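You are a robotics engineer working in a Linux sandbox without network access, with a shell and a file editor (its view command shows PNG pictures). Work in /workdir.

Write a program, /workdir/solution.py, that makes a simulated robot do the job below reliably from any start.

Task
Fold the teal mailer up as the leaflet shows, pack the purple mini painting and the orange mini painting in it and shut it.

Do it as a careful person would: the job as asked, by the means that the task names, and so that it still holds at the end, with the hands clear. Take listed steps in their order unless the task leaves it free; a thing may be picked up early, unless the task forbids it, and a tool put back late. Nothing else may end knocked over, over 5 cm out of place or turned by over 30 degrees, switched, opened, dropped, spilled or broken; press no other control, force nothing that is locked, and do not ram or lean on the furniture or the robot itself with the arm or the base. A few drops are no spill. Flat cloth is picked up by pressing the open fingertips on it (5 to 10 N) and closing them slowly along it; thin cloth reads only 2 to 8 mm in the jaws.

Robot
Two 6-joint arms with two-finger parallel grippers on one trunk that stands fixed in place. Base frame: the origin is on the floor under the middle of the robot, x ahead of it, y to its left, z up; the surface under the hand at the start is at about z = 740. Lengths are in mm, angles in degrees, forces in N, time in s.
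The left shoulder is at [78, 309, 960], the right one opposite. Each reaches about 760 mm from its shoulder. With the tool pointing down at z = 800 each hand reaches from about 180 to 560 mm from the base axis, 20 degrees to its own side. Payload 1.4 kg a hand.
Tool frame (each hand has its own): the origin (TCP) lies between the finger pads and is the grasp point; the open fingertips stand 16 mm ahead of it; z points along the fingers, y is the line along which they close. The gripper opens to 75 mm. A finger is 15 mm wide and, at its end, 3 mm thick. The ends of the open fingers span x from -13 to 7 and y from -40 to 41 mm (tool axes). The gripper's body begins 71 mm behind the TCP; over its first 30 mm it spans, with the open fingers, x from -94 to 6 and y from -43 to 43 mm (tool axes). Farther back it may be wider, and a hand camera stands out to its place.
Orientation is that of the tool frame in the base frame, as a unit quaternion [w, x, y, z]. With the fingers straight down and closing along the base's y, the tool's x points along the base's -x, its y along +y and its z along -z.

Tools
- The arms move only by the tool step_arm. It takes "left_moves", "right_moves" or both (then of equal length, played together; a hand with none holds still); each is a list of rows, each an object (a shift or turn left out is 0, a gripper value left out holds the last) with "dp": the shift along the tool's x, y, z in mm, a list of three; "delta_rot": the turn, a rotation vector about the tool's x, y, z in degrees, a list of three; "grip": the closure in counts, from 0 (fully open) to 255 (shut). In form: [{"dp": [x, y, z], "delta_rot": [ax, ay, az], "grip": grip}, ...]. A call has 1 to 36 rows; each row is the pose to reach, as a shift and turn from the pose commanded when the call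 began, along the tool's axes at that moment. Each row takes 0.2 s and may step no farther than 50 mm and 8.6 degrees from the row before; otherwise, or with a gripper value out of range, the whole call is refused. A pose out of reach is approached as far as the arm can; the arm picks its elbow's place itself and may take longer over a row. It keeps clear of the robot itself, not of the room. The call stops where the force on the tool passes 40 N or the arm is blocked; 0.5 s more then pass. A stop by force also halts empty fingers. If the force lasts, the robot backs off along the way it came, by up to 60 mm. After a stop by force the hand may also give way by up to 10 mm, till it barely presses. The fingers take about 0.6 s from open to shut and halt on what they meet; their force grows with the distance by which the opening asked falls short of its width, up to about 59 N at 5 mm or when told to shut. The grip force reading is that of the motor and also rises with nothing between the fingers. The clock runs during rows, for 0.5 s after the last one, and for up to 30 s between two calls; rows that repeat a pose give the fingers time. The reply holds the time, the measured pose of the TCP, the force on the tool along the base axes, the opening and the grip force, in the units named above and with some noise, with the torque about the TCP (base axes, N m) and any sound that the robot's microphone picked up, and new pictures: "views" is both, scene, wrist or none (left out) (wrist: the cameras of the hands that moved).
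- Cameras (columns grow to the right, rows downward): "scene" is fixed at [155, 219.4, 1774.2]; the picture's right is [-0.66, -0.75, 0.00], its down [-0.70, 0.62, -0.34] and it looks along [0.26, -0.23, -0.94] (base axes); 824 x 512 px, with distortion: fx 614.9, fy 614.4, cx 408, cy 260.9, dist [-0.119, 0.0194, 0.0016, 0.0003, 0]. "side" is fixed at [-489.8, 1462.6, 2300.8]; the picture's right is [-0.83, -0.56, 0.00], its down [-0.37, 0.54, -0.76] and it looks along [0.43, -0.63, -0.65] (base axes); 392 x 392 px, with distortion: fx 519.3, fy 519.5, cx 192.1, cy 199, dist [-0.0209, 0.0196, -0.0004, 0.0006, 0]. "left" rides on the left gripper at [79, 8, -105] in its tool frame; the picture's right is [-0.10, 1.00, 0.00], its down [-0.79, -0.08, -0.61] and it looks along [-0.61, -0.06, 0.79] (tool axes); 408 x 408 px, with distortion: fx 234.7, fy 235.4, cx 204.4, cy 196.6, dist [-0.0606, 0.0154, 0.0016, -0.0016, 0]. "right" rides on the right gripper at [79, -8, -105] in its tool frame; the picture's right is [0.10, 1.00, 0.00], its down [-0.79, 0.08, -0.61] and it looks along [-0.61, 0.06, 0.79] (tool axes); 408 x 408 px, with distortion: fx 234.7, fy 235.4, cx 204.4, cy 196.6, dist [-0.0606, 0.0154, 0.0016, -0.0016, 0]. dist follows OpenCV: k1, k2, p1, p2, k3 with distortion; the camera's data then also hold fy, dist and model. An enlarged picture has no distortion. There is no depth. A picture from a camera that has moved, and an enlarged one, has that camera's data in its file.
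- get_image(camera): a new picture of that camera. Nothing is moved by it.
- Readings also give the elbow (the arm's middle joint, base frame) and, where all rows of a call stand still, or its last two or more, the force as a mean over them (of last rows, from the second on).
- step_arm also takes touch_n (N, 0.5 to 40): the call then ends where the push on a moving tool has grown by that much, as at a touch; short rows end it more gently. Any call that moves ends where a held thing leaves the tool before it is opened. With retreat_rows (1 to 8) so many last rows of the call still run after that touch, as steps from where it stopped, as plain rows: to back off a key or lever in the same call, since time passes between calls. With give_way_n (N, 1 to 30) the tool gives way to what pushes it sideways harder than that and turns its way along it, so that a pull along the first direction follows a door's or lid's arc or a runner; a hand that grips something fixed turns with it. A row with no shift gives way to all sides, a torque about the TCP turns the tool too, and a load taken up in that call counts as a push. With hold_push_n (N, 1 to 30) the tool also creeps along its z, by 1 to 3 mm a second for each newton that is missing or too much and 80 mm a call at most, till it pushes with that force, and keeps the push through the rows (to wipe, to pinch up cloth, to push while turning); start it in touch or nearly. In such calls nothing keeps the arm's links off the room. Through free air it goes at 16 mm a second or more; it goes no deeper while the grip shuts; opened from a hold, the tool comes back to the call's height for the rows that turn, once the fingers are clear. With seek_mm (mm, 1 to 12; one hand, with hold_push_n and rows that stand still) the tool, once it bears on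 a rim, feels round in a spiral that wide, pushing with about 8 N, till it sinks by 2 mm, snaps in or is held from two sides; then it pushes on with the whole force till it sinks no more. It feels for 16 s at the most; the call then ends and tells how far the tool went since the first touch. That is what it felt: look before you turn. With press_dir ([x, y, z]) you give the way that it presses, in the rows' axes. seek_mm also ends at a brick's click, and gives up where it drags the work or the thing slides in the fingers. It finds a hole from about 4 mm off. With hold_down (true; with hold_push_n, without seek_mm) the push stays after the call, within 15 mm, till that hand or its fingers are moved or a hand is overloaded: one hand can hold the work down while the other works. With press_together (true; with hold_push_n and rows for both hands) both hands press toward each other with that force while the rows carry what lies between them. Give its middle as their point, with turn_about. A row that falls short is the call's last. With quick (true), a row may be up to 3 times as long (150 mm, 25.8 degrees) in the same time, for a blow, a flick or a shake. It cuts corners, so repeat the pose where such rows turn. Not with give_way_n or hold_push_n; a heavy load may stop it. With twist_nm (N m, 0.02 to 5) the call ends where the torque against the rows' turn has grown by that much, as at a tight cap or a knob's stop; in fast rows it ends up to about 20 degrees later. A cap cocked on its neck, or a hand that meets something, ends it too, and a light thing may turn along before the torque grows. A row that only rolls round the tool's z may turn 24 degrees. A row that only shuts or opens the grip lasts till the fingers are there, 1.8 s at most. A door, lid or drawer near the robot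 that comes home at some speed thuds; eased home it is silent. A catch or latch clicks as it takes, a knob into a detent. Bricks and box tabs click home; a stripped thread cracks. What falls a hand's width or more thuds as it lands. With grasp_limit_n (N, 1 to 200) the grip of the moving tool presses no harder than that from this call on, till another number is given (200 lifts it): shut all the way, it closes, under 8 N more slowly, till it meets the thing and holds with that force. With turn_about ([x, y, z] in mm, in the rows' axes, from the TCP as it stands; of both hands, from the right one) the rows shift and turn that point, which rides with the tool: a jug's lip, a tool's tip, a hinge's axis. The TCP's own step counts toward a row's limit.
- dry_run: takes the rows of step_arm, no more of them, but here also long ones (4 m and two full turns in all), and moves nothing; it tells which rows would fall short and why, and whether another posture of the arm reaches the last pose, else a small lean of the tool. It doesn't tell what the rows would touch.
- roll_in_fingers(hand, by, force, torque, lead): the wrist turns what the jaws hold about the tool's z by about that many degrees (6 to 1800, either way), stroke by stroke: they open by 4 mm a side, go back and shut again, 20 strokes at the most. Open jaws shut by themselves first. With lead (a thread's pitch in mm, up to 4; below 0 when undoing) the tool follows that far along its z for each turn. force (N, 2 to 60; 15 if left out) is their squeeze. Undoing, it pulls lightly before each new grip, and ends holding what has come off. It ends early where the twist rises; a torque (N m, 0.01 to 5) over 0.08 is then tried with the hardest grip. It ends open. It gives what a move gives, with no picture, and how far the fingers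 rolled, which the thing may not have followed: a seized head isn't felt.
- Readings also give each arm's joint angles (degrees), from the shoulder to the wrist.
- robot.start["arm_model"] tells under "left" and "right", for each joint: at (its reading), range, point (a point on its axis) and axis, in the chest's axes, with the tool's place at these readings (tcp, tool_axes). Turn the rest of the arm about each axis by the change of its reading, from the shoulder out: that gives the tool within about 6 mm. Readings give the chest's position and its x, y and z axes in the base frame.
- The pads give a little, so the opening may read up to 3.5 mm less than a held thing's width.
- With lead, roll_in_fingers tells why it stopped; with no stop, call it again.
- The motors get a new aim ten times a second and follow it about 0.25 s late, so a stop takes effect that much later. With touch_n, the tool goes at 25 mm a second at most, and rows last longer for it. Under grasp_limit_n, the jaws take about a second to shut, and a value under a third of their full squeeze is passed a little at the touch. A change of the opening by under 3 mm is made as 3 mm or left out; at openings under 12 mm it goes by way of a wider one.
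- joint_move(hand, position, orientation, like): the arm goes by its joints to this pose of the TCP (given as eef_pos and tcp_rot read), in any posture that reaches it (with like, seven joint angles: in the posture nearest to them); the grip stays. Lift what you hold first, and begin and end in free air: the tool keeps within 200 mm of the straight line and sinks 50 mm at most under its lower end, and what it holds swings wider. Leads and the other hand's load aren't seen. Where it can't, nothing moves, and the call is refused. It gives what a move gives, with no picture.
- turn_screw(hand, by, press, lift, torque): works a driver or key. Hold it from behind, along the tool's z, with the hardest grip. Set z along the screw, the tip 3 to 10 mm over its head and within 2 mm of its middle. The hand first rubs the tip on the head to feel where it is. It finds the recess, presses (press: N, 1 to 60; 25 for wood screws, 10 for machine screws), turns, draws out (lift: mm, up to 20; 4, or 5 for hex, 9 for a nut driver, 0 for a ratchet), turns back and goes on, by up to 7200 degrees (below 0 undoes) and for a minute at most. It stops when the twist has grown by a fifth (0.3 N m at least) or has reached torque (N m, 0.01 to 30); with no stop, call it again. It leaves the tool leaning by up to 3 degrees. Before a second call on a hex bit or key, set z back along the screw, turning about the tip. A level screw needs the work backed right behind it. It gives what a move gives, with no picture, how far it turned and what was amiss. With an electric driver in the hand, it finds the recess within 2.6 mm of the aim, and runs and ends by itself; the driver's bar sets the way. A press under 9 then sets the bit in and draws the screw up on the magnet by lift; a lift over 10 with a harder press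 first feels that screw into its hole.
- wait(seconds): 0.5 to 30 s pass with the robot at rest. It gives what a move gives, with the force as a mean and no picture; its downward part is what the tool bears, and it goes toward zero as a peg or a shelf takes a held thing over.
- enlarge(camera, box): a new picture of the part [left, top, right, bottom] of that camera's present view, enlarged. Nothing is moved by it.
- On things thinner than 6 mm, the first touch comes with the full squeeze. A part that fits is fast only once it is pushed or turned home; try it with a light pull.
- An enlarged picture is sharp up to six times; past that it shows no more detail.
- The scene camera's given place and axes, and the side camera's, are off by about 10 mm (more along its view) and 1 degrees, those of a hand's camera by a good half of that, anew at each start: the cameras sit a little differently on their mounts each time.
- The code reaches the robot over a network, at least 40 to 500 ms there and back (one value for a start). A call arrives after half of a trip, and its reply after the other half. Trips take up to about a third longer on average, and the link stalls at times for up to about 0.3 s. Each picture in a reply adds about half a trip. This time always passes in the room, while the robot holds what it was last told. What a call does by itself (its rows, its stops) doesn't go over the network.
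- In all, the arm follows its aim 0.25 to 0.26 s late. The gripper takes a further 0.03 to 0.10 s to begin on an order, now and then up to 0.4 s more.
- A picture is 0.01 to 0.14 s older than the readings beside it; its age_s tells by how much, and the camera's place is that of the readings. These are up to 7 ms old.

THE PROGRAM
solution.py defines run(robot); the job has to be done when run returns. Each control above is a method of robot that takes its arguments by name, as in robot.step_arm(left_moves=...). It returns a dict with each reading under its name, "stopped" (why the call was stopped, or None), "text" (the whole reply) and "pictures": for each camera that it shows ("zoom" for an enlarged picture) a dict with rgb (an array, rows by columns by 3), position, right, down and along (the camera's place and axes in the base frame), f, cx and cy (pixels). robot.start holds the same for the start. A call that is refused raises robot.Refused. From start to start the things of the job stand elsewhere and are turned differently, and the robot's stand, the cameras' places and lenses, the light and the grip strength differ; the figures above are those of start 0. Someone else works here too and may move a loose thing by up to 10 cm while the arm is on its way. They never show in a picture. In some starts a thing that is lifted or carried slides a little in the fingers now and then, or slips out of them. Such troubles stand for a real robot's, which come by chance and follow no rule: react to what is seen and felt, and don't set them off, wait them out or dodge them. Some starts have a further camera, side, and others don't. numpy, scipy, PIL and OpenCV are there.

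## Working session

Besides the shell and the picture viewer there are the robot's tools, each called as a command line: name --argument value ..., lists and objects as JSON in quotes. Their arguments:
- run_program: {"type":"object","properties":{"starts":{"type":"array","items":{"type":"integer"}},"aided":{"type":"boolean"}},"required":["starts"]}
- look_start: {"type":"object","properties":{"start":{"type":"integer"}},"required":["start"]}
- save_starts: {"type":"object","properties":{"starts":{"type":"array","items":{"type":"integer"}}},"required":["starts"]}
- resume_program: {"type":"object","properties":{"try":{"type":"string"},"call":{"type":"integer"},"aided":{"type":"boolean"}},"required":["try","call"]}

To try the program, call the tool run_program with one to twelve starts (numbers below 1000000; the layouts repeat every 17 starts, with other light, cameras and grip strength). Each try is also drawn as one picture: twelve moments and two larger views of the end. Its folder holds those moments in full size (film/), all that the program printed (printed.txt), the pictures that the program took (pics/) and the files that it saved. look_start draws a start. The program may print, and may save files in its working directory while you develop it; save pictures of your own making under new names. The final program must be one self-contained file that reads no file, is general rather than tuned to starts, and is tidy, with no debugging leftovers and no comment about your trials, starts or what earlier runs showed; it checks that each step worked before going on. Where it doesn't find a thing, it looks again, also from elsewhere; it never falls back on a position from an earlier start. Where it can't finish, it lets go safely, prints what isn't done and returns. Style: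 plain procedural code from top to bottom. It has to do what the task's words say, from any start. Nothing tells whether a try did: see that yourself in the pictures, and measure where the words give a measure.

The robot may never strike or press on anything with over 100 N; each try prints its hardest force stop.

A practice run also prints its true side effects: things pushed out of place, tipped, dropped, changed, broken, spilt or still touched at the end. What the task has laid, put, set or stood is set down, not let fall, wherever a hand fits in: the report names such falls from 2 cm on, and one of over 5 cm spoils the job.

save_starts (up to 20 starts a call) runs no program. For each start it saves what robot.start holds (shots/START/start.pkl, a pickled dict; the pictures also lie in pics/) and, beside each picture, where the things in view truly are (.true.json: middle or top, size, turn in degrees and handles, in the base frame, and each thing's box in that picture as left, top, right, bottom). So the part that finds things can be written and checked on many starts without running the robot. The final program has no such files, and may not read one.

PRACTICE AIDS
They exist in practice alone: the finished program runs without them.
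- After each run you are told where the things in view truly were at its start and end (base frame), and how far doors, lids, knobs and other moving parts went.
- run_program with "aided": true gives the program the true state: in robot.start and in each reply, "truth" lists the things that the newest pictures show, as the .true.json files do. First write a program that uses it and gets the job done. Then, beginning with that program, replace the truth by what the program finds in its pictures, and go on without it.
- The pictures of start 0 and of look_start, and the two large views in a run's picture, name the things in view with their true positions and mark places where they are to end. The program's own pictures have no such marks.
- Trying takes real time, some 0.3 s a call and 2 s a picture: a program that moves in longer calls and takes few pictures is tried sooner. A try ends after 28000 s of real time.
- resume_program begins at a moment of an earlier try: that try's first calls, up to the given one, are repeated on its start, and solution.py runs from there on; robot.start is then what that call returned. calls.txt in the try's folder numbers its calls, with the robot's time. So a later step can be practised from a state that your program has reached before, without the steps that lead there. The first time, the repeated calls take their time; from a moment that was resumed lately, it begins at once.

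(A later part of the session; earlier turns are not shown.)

```bash
cd /workdir/dev; ls; wc -l src/*; cat mk.py; cat hook.py; cat sub.py
```

```text
b.sh
cal.py
cal11.pkl
cal2.py
cal3.py
cal8.pkl
chk.py
clr.py
d1.py
d2.py
d3.py
d4.py
d5.py
d6.py
dp.py
e1.py
e10.py
e2.py
e3.py
e4.py
e5.py
e6.py
e7.py
e8.py
e9.py
fake.py
fk.py
fk2.py
fr.py
fs.py
fs2.py
g1.py
g2.py
g3.py
g4.py
hand.py
hook.py
kin.py
lib0.py
log0.pkl
mk.py
mont.py
o1.py
o10.py
o2.py
o3.py
o4.py
o5.py
o5b.py
o6.py
o7.py
o8.py
o9.py
opt.py
plot.py
pnp.pkl
pnp.py
rect.py
res.py
src
stiff.py
stiff2.py
sub.py
t1.py
t2.py
t3.py
t4.py
t5.py
t6.py
t_loop.py
tabs.pkl
tb.py
top.py
wd.py
x0.py
x1.py
x2.py
x3.py
   74 src/10_head.py
  371 src/20_arm.py
   95 src/30_model.py
  378 src/40_vision.py
  188 src/50_handle.py
  489 src/60_fold.py
  126 src/70_lid.py
  201 src/90_main.py
 1922 total
"""mk.py exp.py [run:checkpoint]"""
import sys,glob,pickle,os
os.chdir('/workdir/dev')
src=''.join(open(f).read() for f in sorted(glob.glob('src/*.py')))
if len(sys.argv)>1:
    res='None'
    if len(sys.argv)>2:
        n,name=sys.argv[2].split(':');d=glob.glob('/workdir/runs/%s*'%n.zfill(3))[0];c=pickle.load(open(d+'/ck.pkl','rb'))[name];res=repr(c);print('resume',os.path.basename(d),'call',c[0])
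    src+='\nRESUME='+res+'\n'+open('hook.py').read().replace('WD_SECONDS',os.environ.get('WD','2400'))+open(sys.argv[1]).read()
compile(src,'solution.py','exec');open('../solution.py','w').write(src)

# ======== DEV HOOK
import pickle as _pk, os as _os, threading as _th, time as _time
np.set_printoptions(precision=1, suppress=True, linewidth=200)
TRUTH = {}
def _note(r):
    for t in (r.get('truth') or []): TRUTH[t['name'].replace('teal mailer ', '')] = dict(t, seen=r.get('clock'))
class Spy:
    def __init__(s, r): s.r = r; s.start = r.start; s.Refused = r.Refused; s.n = 0; _note(r.start)
    def __getattr__(s, k):
        def f(**a):
            r = getattr(s.r, k)(**a); s.n += 1; _note(r)
            for l in r['text'].split('\n'):
                if k in ('step_arm','wait') and not l.startswith(('left_', 'right_', 'chest', 'clock', 'truth')) and 'joints allow' not in l and 'stops so far' not in l and l.strip(): print('  >>', l[:160])
            for h in SIDE:
                F = np.linalg.norm(r.get(h + '_contact_force', 0))
                if F > 30 and k == 'step_arm' and abs(F - s.__dict__.get(h, 0)) > 2: print('  FORCE', h, round(F), np.array(r[h + '_contact_force']), 't%.0f' % r['clock']); s.__dict__[h] = F
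            return r
        return f
def loc(p): return rot([0, 0, -S['place'][2]]) @ (p - at(0, 0, 0))
def truth(tag=''):
    ab = lambda n: ''.join(w[0] for w in n.split()).upper() + ('p' if n.endswith('top') else '')
    m = TRUTH.get('teal mailer')
    if m: print(f"  T{S['reply']['clock']:.0f} {tag} box", m['centre'], m['yaw'], m.get('tilt'), ' '.join(f"{ab(n)}={t['now']:.0f}" for n, t in sorted(TRUTH.items()) if abs(t.get('now', 0)) > 3.4))
def peek(tag='', w=100, p=None):
    c = shifted(S['cam0'], S['scene error']); u, v = project(c, at(0, 20, 40) if p is None else p); H, W = S['cam0']['rgb'].shape[:2]; wx = w * W / H
    S['robot'].enlarge(camera='scene', box=[int(max(0, u - wx)), int(max(0, v - w)), int(min(W, u + wx)), int(min(H, v + w))]); truth(tag)
def rep(*hs):
    print(f"   t{S['reply']['clock']:.0f}", *[f"{h[0]} {loc(true_tip(h))} e{loc(true_tip(h)) - loc(here(h)['point'])} o{opening(h):.1f}/{S['reply'][h+'_grip_force']:.1f}" for h in hs])
_CK = {}
def ck(name):
    _CK[name] = (S['robot'].n + S.get('n0', 0), _pk.dumps({k: ({a: b for a, b in v.items() if a not in ('pictures', 'arm_model', 'truth')} if k == 'reply' else v) for k, v in S.items() if k != 'robot'}))
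    _pk.dump(_CK, open('ck.pkl', 'wb')); print('== ck', name, _CK[name][0], 't%.0f' % S['reply']['clock'])
def _bark(): print('WATCHDOG', flush=True); _os._exit(1)
_t = _th.Timer(WD_SECONDS, _bark); _t.daemon = True; _t.start()
def dev_start(robot):
    robot = Spy(robot)
    if RESUME:
        n, blob = RESUME; S.update(_pk.loads(blob)); S['robot'] = robot; S['n0'] = n
    else:
        begin(robot); c = camera_of(robot.start['pictures']['scene']); c['rgb'] = np.zeros(c['rgb'].shape[:2] + (0,)); S['cam0'] = c
    return robot
def DBG(tag, *hs):
    if hs: rep(*hs)
    peek(tag)
def tipzoom(h, tip, w=34, tag=''):
    s = SIDE[h]; d = vec(*tip) - vec(79, 8 * s, -105)
    rt = vec(-.1 * s, 1, 0); dn = vec(-.79, -.08 * s, -.61); al = vec(-.61, -.06 * s, .79)
    u = 204 + 235 * d @ rt / (d @ al); v = 197 + 235 * d @ dn / (d @ al)
    S['robot'].enlarge(camera=h, box=[int(max(0,u - w)), int(max(0,v - w)), int(min(408,u + w)), int(min(408,v + w))]); rep(h)
    if tag: truth(tag)
def dry(h, p, R):
    p0, R0 = S[h]['command']
    return S['robot'].dry_run(**{h + '_moves': [dict(dp=(R0.T @ (p - p0)).tolist(), delta_rot=rotvec(R0.T @ R).tolist())]})['text']
_ZN=[0]
def ZOOM(h, w=100, tip=None):
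    s = SIDE[h]; d = vec(2,0,16) - vec(79, 8 * s, -105)
    rt = vec(-.1 * s, 1, 0); dn = vec(-.79, -.08 * s, -.61); al = vec(-.61, -.06 * s, .79)
    u = 204 + 235 * d @ rt / (d @ al); v = 197 + 235 * d @ dn / (d @ al)
    r = S['robot'].enlarge(camera=h, box=[int(max(0,u - w)), int(max(0,v - w)), int(min(408,u + w)), int(min(408,v + w))])
    pic = r['pictures']['zoom']; c = camera_of(pic); tcp, axes = read_pose(h)
    c.update(joints=read_joints(h), in_tool=(axes.T @ (c["position"] - tcp), axes.T @ c["axes"])); c = mounted(c, h, S[h]['zero'], S[h]['mount'])
    im = np.ascontiguousarray(pic['rgb'][..., ::-1]); L = lambda P, col: cv2.polylines(im, [np.int32(np.clip(project(c, P), -2000, 2000) * 8)], True, col, 1, cv2.LINE_AA, 3)
    for n, (R, t) in panel_frames(S['place'], S['folds']).items():
        k = vec(*PANELS[n][3]); L(np.c_[k, np.full(len(k), 3)] @ R.T + t, (0, 0, 255))
    p, R = true_pose(h); o = opening(h) / 2
    for g in (-1, 1): L(vec((7, g * o, 16), (7, g * (o + 3), 16), (-3, g * (o + 3), 16), (-3, g * o, 16)) @ R.T + p, (0, 255, 255))
    _ZN[0] += 1; cv2.imwrite('z%02d.png' % _ZN[0], im); rep(h)
def DBG2(angle, force, h):
    e = loc(true_tip(h)) - loc(here(h)['point']); print(f"[{angle:.0f}:F{force:.1f} e{e[0]:.0f},{e[1]:.0f},{e[2]:.0f}]", end='')

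import sys as _sys, builtins as _b
_LOG = open('log.txt', 'w')
def print(*a, **k):
    _b.print(*a, **k, file=_LOG, flush=True)
    if VERBOSE or (a and isinstance(a[0], str) and a[0].startswith(('stopped', 'trying', 'the mailer', 'while'))): _b.print(*a, **k, flush=True)
def SEEN(loose):
    print('  see', S['place'], {n: round(S['folds'][n]) for n in loose}); truth('seen')
def SKIP(i): return i <= S.get('done', -1) or i > LAST
def DONE(i):
    S['done'] = i; ck('s%d' % i); print('=====', STEPS[i][0], 'real %.0f' % (_time.time() - _T0), 'cpu %.0f' % _time.process_time(), S.get('table') if i == 0 else '')
_T0 = _time.time(); VERBOSE = False; LAST = 99

_locate = locate; _photo = photo; _DUMP = []
def photo(name):
    c = _photo(name); S['lastcam'] = None; _LAST[name] = c; return c
_LAST = {}
def locate(hand, loose=()):
    before = S['place'].copy(), dict(S['folds'])
    try: _locate(hand, loose)
    finally:
        c = _LAST[hand]; _DUMP.append(dict(cam=dict(c, rgb=c['rgb'].astype(np.uint8)), before=before, after=(S['place'].copy(), dict(S['folds'])), loose=loose, t=S['reply']['clock'], hand=hand,
            truth={n: t.get('now', t.get('centre')) for n, t in TRUTH.items()}))
        _pk.dump(_DUMP[-1], open('loc%03d.pkl' % len(_DUMP), 'wb'))
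def sub(f,a,b,n=1):
    f='/workdir/dev/src/'+{'h':'10_head','a':'20_arm','m':'30_model','v':'40_vision','p':'50_handle','f':'60_fold','l':'70_lid','j':'90_main'}.get(f,f)+'.py'
    s=open(f).read();assert a in s,a;open(f,'w').write(s.replace(a,b) if n==0 else s.replace(a,b,n))
def between(f,a,b,new):
    f='/workdir/dev/src/'+{'h':'10_head','a':'20_arm','m':'30_model','v':'40_vision','p':'50_handle','f':'60_fold','l':'70_lid','j':'90_main'}.get(f,f)+'.py'
    s=open(f).read();i=s.index(a);j=s.index(b,i+1) if b else len(s);open(f,'w').write(s[:i]+new+s[j:])
```

```bash
cd /workdir/dev; cat src/10_head* src/20_arm*
```

```text
"""Fold the teal mailer, pack the two mini paintings and shut it.

Lengths are in mm, angles in degrees, forces in N. The mailer's frame has its
origin on the table under the middle of the base panel, X to the right wall,
Y to the lid and Z up.
"""
import itertools
import re

import cv2
import numpy as np
from scipy.optimize import least_squares
from scipy.spatial import cKDTree
from scipy.spatial.distance import cdist
from scipy.spatial.transform import Rotation

S = {}  # what is known about the arms and the things, filled in by run()
SIDE = {"left": 1, "right": -1}
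OTHER = {"left": "right", "right": "left"}
TABLE = 740.0


class Trouble(Exception):
    """A step could not be done or did not have its effect."""


# ---------------------------------------------------------------- geometry

def vec(*values):
    return np.array(values, float)


UP = vec(0, 0, 1)


def unit(v):
    return np.asarray(v, float) / np.linalg.norm(v)


def sin(degrees):
    return np.sin(np.radians(degrees))


def cos(degrees):
    return np.cos(np.radians(degrees))


def wrap(degrees):
    return (degrees + 180) % 360 - 180


def rot(vector):
    """Rotation matrix of a rotation vector in degrees."""
    return cv2.Rodrigues(np.radians(np.asarray(vector, float)))[0]


def rotvec(matrix):
    return np.degrees(Rotation.from_matrix(matrix).as_rotvec())


def tool_axes(z, y):
    """Orientation with the fingers along z that closes as nearly along y as it can."""
    z = unit(z)
    y = unit(y - z * (z @ y))
    return np.column_stack([np.cross(y, z), y, z])


def leaning(toward, degrees):
    """Direction of the fingers when the wrist leans that far toward a level direction."""
    return -UP * cos(degrees) - unit(toward) * sin(degrees)


DOWN = tool_axes(-UP, vec(0, 1, 0))

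# ---------------------------------------------------------------- the arms

WRIST_TO_TCP = vec(44.05, 0, 166.25)
FLANGE = vec([0, 0, 1], [0, 1, 0], [-1, 0, 0])
TIP = vec(2, 0, 16)  # end of the shut fingers, in the tool frame
STIFFNESS = np.radians([80, 80, 80, 10, 10, 10])  # N m for each degree of lag
FRICTION = vec(.25, .85, .58, .52, .57, .38)  # lag at which a joint starts to move
FLEX = vec(.04, .04, .04, .4, .4, .4)  # degrees for each N m, unseen by the motors
PLAY = vec(.19, .05, .04, .07, .06, .06)
SHUT, OPEN = 0.0, 75.0
GRIP = 20
FINGER_BALLS = vec((2, 1, 12, 6), (-5, 3, -2, 12), (-5, 5, -20, 13), (-28, 5, -22, 13), (-5, 10, -42, 14),
                   (-32, 10, -42, 15), (-58, 10, -45, 15), (-84, 10, -54, 14))
BODY_BALLS = vec(*[(x, y, -70, 19) for x in (-82, -57, -31, -6) for y in (-29, 0, 29)],
                 *[(-44, 0, z, 33) for z in (-105, -135, -165)], *[(x, 0, -119, 12) for x in (5, 28, 50)], (85, 0, -118, 26))


def arm_pose(hand, q):
    """TCP, orientation, and the joints' axes and places for six joint angles."""
    swing = rot([0, 0, q[0]])
    base = vec(60, 300 * SIDE[hand], 960)
    upper, fore, link = (swing @ rot([0, a, 0]) for a in np.cumsum(q[1:4]))
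    shoulder = base + swing @ vec(20, 0, 0)
    elbow = shoulder + upper @ vec(0, 0, 264)
    pitch = elbow + fore @ vec(245, 0, 60)
    wrist = pitch + link @ vec(74.05, 0, 0)
    yawed = link @ rot([0, 0, q[4]])
    axes = yawed @ rot([q[5], 0, 0]) @ FLANGE
    joints = vec(UP, swing[:, 1], swing[:, 1], swing[:, 1], link[:, 2], yawed[:, 0])
    return wrist + axes @ WRIST_TO_TCP, axes, joints, vec(base, shoulder, elbow, pitch, wrist, wrist)


def arm_joints(hand, tcp, axes):
    """Joint angles for a pose, and how many degrees they stay within their ranges."""
    wrist = tcp - axes @ WRIST_TO_TCP - vec(60, 300 * SIDE[hand], 960)
    swing = np.arctan2(wrist[1], wrist[0])
    m = rot([0, 0, -np.degrees(swing)]) @ axes @ FLANGE.T
    pitch = np.arctan2(-m[2, 0], m[0, 0])
    r = np.hypot(*wrist[:2]) - 20 - 74.05 * np.cos(pitch)
    z = wrist[2] + 74.05 * np.sin(pitch)
    upper, fore = 264.0, np.hypot(245, 60)
    spare = upper + fore - np.hypot(r, z)
    d = np.clip(np.hypot(r, z), 50, upper + fore - .01)
    shoulder = np.arctan2(r, z) - np.arccos((upper ** 2 + d * d - fore ** 2) / (2 * upper * d))
    elbow = np.pi - np.arccos((upper ** 2 + fore ** 2 - d * d) / (2 * upper * fore)) - np.arctan2(245, 60)
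    q = np.degrees([swing, shoulder, elbow, pitch - shoulder - elbow,
                    np.arcsin(np.clip(m[1, 0], -1, 1)), np.arctan2(-m[1, 2], m[1, 1])])
    return q, min(88 - abs(q[3]), 88 - abs(q[4]), 118 - abs(q[5]), 85 - q[2], q[2] + 70, spare - 2)


def weight_torque(hand, q):
    _, axes, joints, at = arm_pose(hand, q)
    masses = [(1.4, (at[1] + at[2]) / 2, 2), (1.0, (at[2] + at[3]) / 2, 3), (.45, (at[3] + at[4]) / 2, 4),
              (.4, at[4] + axes @ vec(0, 0, 25), 5), (.7, at[4] + axes @ vec(2, 0, 85), 6)]
    torque = np.zeros(6)
    for kg, centre, carried_by in masses:
        lever = (centre - at[:carried_by]) / 1000
        torque[:carried_by] += (joints[:carried_by] * np.cross(lever, -9.81 * kg * UP)).sum(1)
    return torque


def lever_arms(hand, q, tip):
    """Joint torques (rows) for unit forces (columns) at a point of the tool."""
    tcp, axes, joints, at = arm_pose(hand, q)
    return np.cross(joints, tcp + axes @ tip - at) / 1000


def give(hand, q, lead, load):
    """How far the links stand from the motors' readings, apart from the zero offsets."""
    return FLEX * (weight_torque(hand, q) - load) - PLAY * lead / FRICTION


def read_pose(hand):
    reply = S["reply"]
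    w, x, y, z = reply[hand + "_tcp_rot"]
    return vec(*reply[hand + "_eef_pos"]), Rotation.from_quat([x, y, z, w]).as_matrix()


def read_joints(hand):
    """The links' angles as well as they are known, without the zero offsets."""
    arm = S[hand]
    q = arm_joints(hand, *read_pose(hand))[0]
    return q + give(hand, q, arm["lead"], lever_arms(hand, q, arm["tip"]) @ arm["push"])


def true_pose(hand):
    return arm_pose(hand, read_joints(hand) + S[hand]["zero"])[:2]


def true_tip(hand):
    tcp, axes = true_pose(hand)
    return tcp + axes @ S[hand]["tip"]


def opening(hand):
    return S["reply"][hand + "_opening"]


def take_over(hand):
    """Start planning afresh from where the arm stands."""
    arm = S[hand]
    arm.update(command=read_pose(hand), lead=np.zeros(6), trim=np.zeros(6), push=np.zeros(3))
    arm["pose"] = true_pose(hand)


def way(point, axes, width=None, push=(0, 0, 0), tip=TIP):
    """A waypoint: where a point of the tool is to be, and the force that it is to exert."""
    return dict(point=vec(*point), axes=axes, width=width, push=vec(*push), tip=tip)


def raised(waypoint, height):
    """The waypoint higher up, without its push."""
    return dict(waypoint, point=waypoint["point"] + height * UP, push=np.zeros(3))


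def beam_gap(hand, q, width):
    """How far the hand and its wrist stay from the beam that carries the arms."""
    tcp, axes, _, joints = arm_pose(hand, q)
    jaw = 22 + width / 2
    parts = vec((85, 0, -118), (-44, 0, -100), (-80, -30, -70), (-80, 30, -70), (0, jaw, -50), (0, -jaw, -50))
    beyond = np.vstack([joints[3:5], tcp + parts @ axes.T])[:, ::2] - (159, 852)
    distance = np.linalg.norm(np.maximum(beyond, 0), axis=1) + np.minimum(beyond.max(1), 0)
    return (distance - (49, 38, 23, 37, 30, 30, 24, 24)).min()


def margin(hand, waypoint):
    """About how many degrees the command for a waypoint stays within what the arm may do."""
    q, spare = arm_joints(hand, waypoint["point"] - waypoint["axes"] @ waypoint["tip"], waypoint["axes"])
    if spare < 0:
        return spare
    q = q - S[hand]["zero"] + lever_arms(hand, q, waypoint["tip"]) @ waypoint["push"] * (1 / STIFFNESS + FLEX)
    width = OPEN if waypoint["width"] is None else waypoint["width"]
    return min(arm_joints(hand, *arm_pose(hand, q)[:2])[1], beam_gap(hand, q, width) / 3)


def motor_aim(hand, tcp, axes, push, tip):
    """Joint command that gets the tool to a true pose against friction, flex and a load."""
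    arm = S[hand]
    q = arm_joints(hand, tcp, axes)[0]
    arm["lead"] = np.clip(arm["lead"] + 6 * (q - arm_joints(hand, *arm["pose"])[0]), -FRICTION, FRICTION)
    arm.update(pose=(tcp, axes), push=push, tip=tip)
    load = lever_arms(hand, q, tip) @ push
    return q - arm["zero"] - give(hand, q, arm["lead"], load) + arm["lead"] + arm["trim"] + load / STIFFNESS


def call(control, **arguments):
    """Use one of the robot's controls, keeping its readings and counting the clicks that it heard."""
    reply = S["reply"] = getattr(S["robot"], control)(**arguments)
    S["clicks"] += "".join(re.findall("heard:.*", reply["text"])).count("click")
    return reply


def send(rows, **options):
    """Play lists of (joint command, opening), one for each hand that moves.

    Card that comes away from a finger pad ends a call early; the rest is then played on.
    """
    done, total = 0, len(next(iter(rows.values())))
    for _ in range(total // 30 + 8):
        steps = {}
        for hand, own in rows.items():
            start, start_axes = S[hand]["command"]
            poses = [arm_pose(hand, q)[:2] for q, _ in own[done:done + 33]]
            steps[hand] = vec(*[np.r_[start_axes.T @ (tcp - start), rotvec(start_axes.T @ axes)] for tcp, axes in poses])
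            S[hand]["command"] = poses[-1]
        extra = int(max(max(np.linalg.norm(own[0, :3]) / 48, np.linalg.norm(own[0, 3:]) / 8.4) for own in steps.values()))
        moves = {}
        for hand, own in steps.items():
            eased = [own[0] * (k + 1) / (extra + 1) for k in range(extra)] + list(own)
            moves[hand + "_moves"] = [dict(dp=step[:3].tolist(), delta_rot=step[3:].tolist()) for step in eased]
            for row, (_, width) in zip(moves[hand + "_moves"][extra:], rows[hand][done:]):
                if width is not None:
                    row["grip"] = int(np.clip(round(255 * (1 - width / OPEN)), 0, 255))
        reply = call("step_arm", **moves, **options)
        if reply["stopped"] and "left the tool" in reply["text"]:
            done = min(total - 1, done + max(0, int(re.search(r"in row (\d+)", reply["text"])[1]) - 1 - extra))
            for hand in rows:
                S[hand]["command"] = read_pose(hand)
        elif reply["stopped"] or "out of reach" in reply["text"]:
            for hand in SIDE if reply["stopped"] else rows:
                take_over(hand)
            raise Trouble("a move was cut short: %s" % (reply["stopped"] or "out of reach"))
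        else:
            done += 33
            if done >= total:
                return
    raise Trouble("a move was cut short again and again")


def move(paths, step=22, turn=5, dwell=0, **options):
    """Take each hand in paths along straight lines through its waypoints, all in step."""
    for hand, path in paths.items():
        if min(arm_joints(hand, w["point"] - w["axes"] @ w["tip"], w["axes"])[1] for w in path) < 0:
            raise Trouble("the %s arm can't reach a waypoint" % hand)
    rows = {hand: [] for hand in paths}
    for index in range(max(map(len, paths.values()))):
        legs, count = {}, 1
        for hand, path in paths.items():
            goal = path[min(index, len(path) - 1)]
            tcp, axes = S[hand]["pose"]
            point, push = tcp + axes @ goal["tip"], S[hand]["push"]
            shift, twist, more = goal["point"] - point, rotvec(axes.T @ goal["axes"]), goal["push"] - push
            legs[hand] = point, axes, push, shift, twist, more, goal
            count = max(count, np.linalg.norm(shift) / step, np.linalg.norm(twist) / turn, np.linalg.norm(more) / 1.5)
        for part in np.linspace(0, 1, int(np.ceil(count)) + 1)[1:]:
            for hand, (point, axes, push, shift, twist, more, goal) in legs.items():
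                now = axes @ rot(twist * part)
                q = motor_aim(hand, point + shift * part - now @ goal["tip"], now, push + more * part, goal["tip"])
                rows[hand].append((q, goal["width"]))
    send({hand: own + own[-1:] * dwell for hand, own in rows.items()}, **options)


def settle(*hands):
    """Nudge free hands the rest of the way that joint friction kept them from."""
    for _ in range(3):
        rows = {}
        for hand in hands:
            arm = S[hand]
            tcp, axes = arm["pose"]
            if np.linalg.norm(true_tip(hand) - tcp - axes @ arm["tip"]) < .9:
                continue
            error = arm_joints(hand, tcp, axes)[0] - read_joints(hand) - arm["zero"]
            lag = error + arm["lead"] + arm["trim"]
            sign = np.sign(error)
            lead = np.where(abs(error) > .07, sign * np.maximum(sign * lag, .75 * FRICTION), lag - error)
            arm["lead"] = np.clip(lead, -FRICTION, FRICTION)
            arm["trim"] = np.clip(lead - arm["lead"], -FRICTION, FRICTION)
            rows[hand] = [(motor_aim(hand, tcp, axes, arm["push"], arm["tip"]), None)]
        if not rows:
            return
        send(rows)


def here(hand, shift=(0, 0, 0), width=None, push=(0, 0, 0)):
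    """The hand's present waypoint, shifted."""
    tcp, axes = S[hand]["pose"]
    tip = S[hand]["tip"]
    return way(tcp + axes @ tip + shift, axes, width, push, tip)


def eased(hand):
    """A waypoint where the hand has truly got to, with no push."""
    return dict(here(hand), point=true_tip(hand))


def catch_up(points, share=(1, 1, 1), most=25):
    """Aim farther and farther beyond given points, till fingertips that are held back get there."""
    for _ in range(4):
        lags = {hand: (point - true_tip(hand)) * share for hand, point in points.items()}
        if max(map(np.linalg.norm, lags.values())) < 1.5:
            return
        paths = {hand: [here(hand, .8 * lag, push=S[hand]["push"])] for hand, lag in lags.items()}
        if max(np.linalg.norm(paths[hand][0]["point"] - point) for hand, point in points.items()) > most:
            return
        move(paths, step=4)


def swing_path(hand, start, goal):
    """Waypoints from start to goal by way of the joints, so that no joint passes its end, without dipping."""
    first, last = (arm_joints(hand, w["point"] - w["axes"] @ w["tip"], w["axes"])[0] for w in (start, goal))
    height = (start["point"] + start["axes"] @ (goal["tip"] - start["tip"]))[2]
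    path = []
    for part in np.linspace(0, 1, 3 + int(np.abs(last - first).max() / 8))[1:]:
        tcp, axes = arm_pose(hand, first + (last - first) * part)[:2]
        point = tcp + axes @ goal["tip"]
        point[2] = max(point[2], min(TABLE + 200, height + (goal["point"][2] - height) * part))
        path.append(dict(goal, point=point, axes=axes))
    return path


def hand_balls(hand, waypoint, width):
    """Centres and radii of balls that cover a hand and its forearm."""
    tcp = waypoint["point"] - waypoint["axes"] @ waypoint["tip"]
    _, _, spindles, joints = arm_pose(hand, arm_joints(hand, tcp, waypoint["axes"])[0])
    balls = np.vstack([(FINGER_BALLS + (0, width / 2, 0, 0)) * (1, side, 1, 1) for side in (1, -1)] + [BODY_BALLS])
    links = np.vstack([np.linspace(joints[4], joints[3], 3), np.linspace(joints[3], joints[2], 8), joints[4] + 64 * spindles[4]])
    return np.vstack([tcp + balls[:, :3] @ waypoint["axes"].T, links]), np.r_[balls[:, 3], np.full(len(links), 44)]


def arm_gap(own, other):
    """The room between two arms' balls, beyond the berth that the robot keeps."""
    return (cdist(own[0], other[0]) - 1.6 * (own[1][:, None] + other[1])).min()


def route(hand, start, goal):
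    """The shortest of a few ways that keeps clear of the mailer, the table and the other arm, and what room it lacks."""
    card = cKDTree(mailer_points())
    other = hand_balls(OTHER[hand], here(OTHER[hand]), opening(OTHER[hand]))
    widths = {opening(hand), opening(hand) if goal["width"] is None else goal["width"]}

    def room(waypoint):
        gaps = [(5 * margin(hand, waypoint) + 10, (card.query(centres)[0] - radii).min(), (centres[:, 2] - radii).min() - TABLE,
                 arm_gap((centres, radii), other))
                for centres, radii in (hand_balls(hand, waypoint, width) for width in widths)]
        return np.min(gaps, 0)

    def lack(path, needed):
        return max(0, (needed - vec(*map(room, path))).max())

    def detours(end, needed):
        """Straight ways out from one end, with their lengths and what room they lack."""
        shifts = [vec(-back, out * SIDE[hand], up) for up in (0, 40, 90, 140) for out in (0, 70, 140) for back in (0, 60)]
        for shift in shifts + [-distance * end["axes"][:, 2] for distance in (50, 100)]:
            steps = [dict(end, point=end["point"] + shift * part) for part in (.25, .5, .75, 1)]
            yield np.linalg.norm(shift), lack(steps, needed), steps[-1]

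    first, last = (np.minimum(room(end) - 1, 15) for end in (start, goal))
    direct, best = swing_path(hand, start, goal), (np.inf, [])
    if not lack(direct, np.minimum(first, last)):
        return 0, direct
    needed = np.r_[15, 15, 15, min(first[3], last[3])]
    pairs = itertools.product(detours(start, first), detours(goal, last))
    for (_, early, out), (_, late, back) in sorted(pairs, key=lambda p: p[0][0] + p[1][0] + 50 * (p[0][1] + p[1][1]))[:200]:
        swing = [out] + swing_path(hand, out, back)
        best = min(best, (max(early, late, lack(swing, needed)), swing + [goal]), key=lambda option: option[0])
        if best[0] <= 0:
            break
    return best


def parking(hand):
    return way((290, 35 + 295 * SIDE[hand], 960), rot(-25 * SIDE[hand] * UP) @ rot([0, -5, 0]) @ DOWN, OPEN)


def travel(hand, goal):
    """Take a hand through free air to a goal, by way of its parking place if need be."""
    lack, path = route(hand, here(hand), goal)
    if lack > 8:
        stop = dict(parking(hand), width=None)
        legs = route(hand, here(hand), stop), route(hand, stop, goal)
        print('  LACK', hand, round(lack), round(legs[0][0]), round(legs[1][0]), __import__('sys')._getframe(1).f_code.co_name)
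        if max(legs[0][0], legs[1][0]) < lack - 3:
            path = legs[0][1] + legs[1][1]
    move({hand: path}, step=36, turn=7, grasp_limit_n=200)


def park(*hands):
    """Take hands that are not there yet to their parking places, the one with the freer way first."""
    away = [hand for hand in hands if np.linalg.norm(here(hand)["point"] - parking(hand)["point"]) > 5 or opening(hand) < OPEN - 3]
    if len(away) > 1:
        away.sort(key=lambda hand: route(hand, here(hand), parking(hand))[0])
    for hand in away:
        travel(hand, parking(hand))


def backed(waypoint, distance):
    """The waypoint drawn back along the fingers, without its push."""
    return dict(waypoint, point=waypoint["point"] - distance * waypoint["axes"][:, 2], push=np.zeros(3))


def withdraw(hand):
    """Let go of whatever the hand is at, and draw it back as far as the arm allows."""
    move({hand: [dict(eased(hand), width=min(OPEN, opening(hand) + 20))]}, dwell=2, grasp_limit_n=200)
    ways = [backed(here(hand), 60), raised(backed(here(hand), 30), 40), raised(here(hand), 50), here(hand)]
    move({hand: [max(ways, key=lambda waypoint: min(margin(hand, waypoint), 2))]}, step=12)


def free_hands():
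    """After a step has gone wrong, bring both hands to their parking places."""
    for act in (withdraw, park, park):
        for hand in ("right", "left"):
            try:
                act(hand)
            except Trouble as trouble:
                print("while freeing the %s hand, %s" % (hand, trouble))
    for hand in SIDE:
        tcp, axes = S[hand]["command"]
        x, y, z, w = Rotation.from_matrix(axes).as_quat()
        call("joint_move", hand=hand, position=tcp.tolist(), orientation=[w, x, y, z])
```

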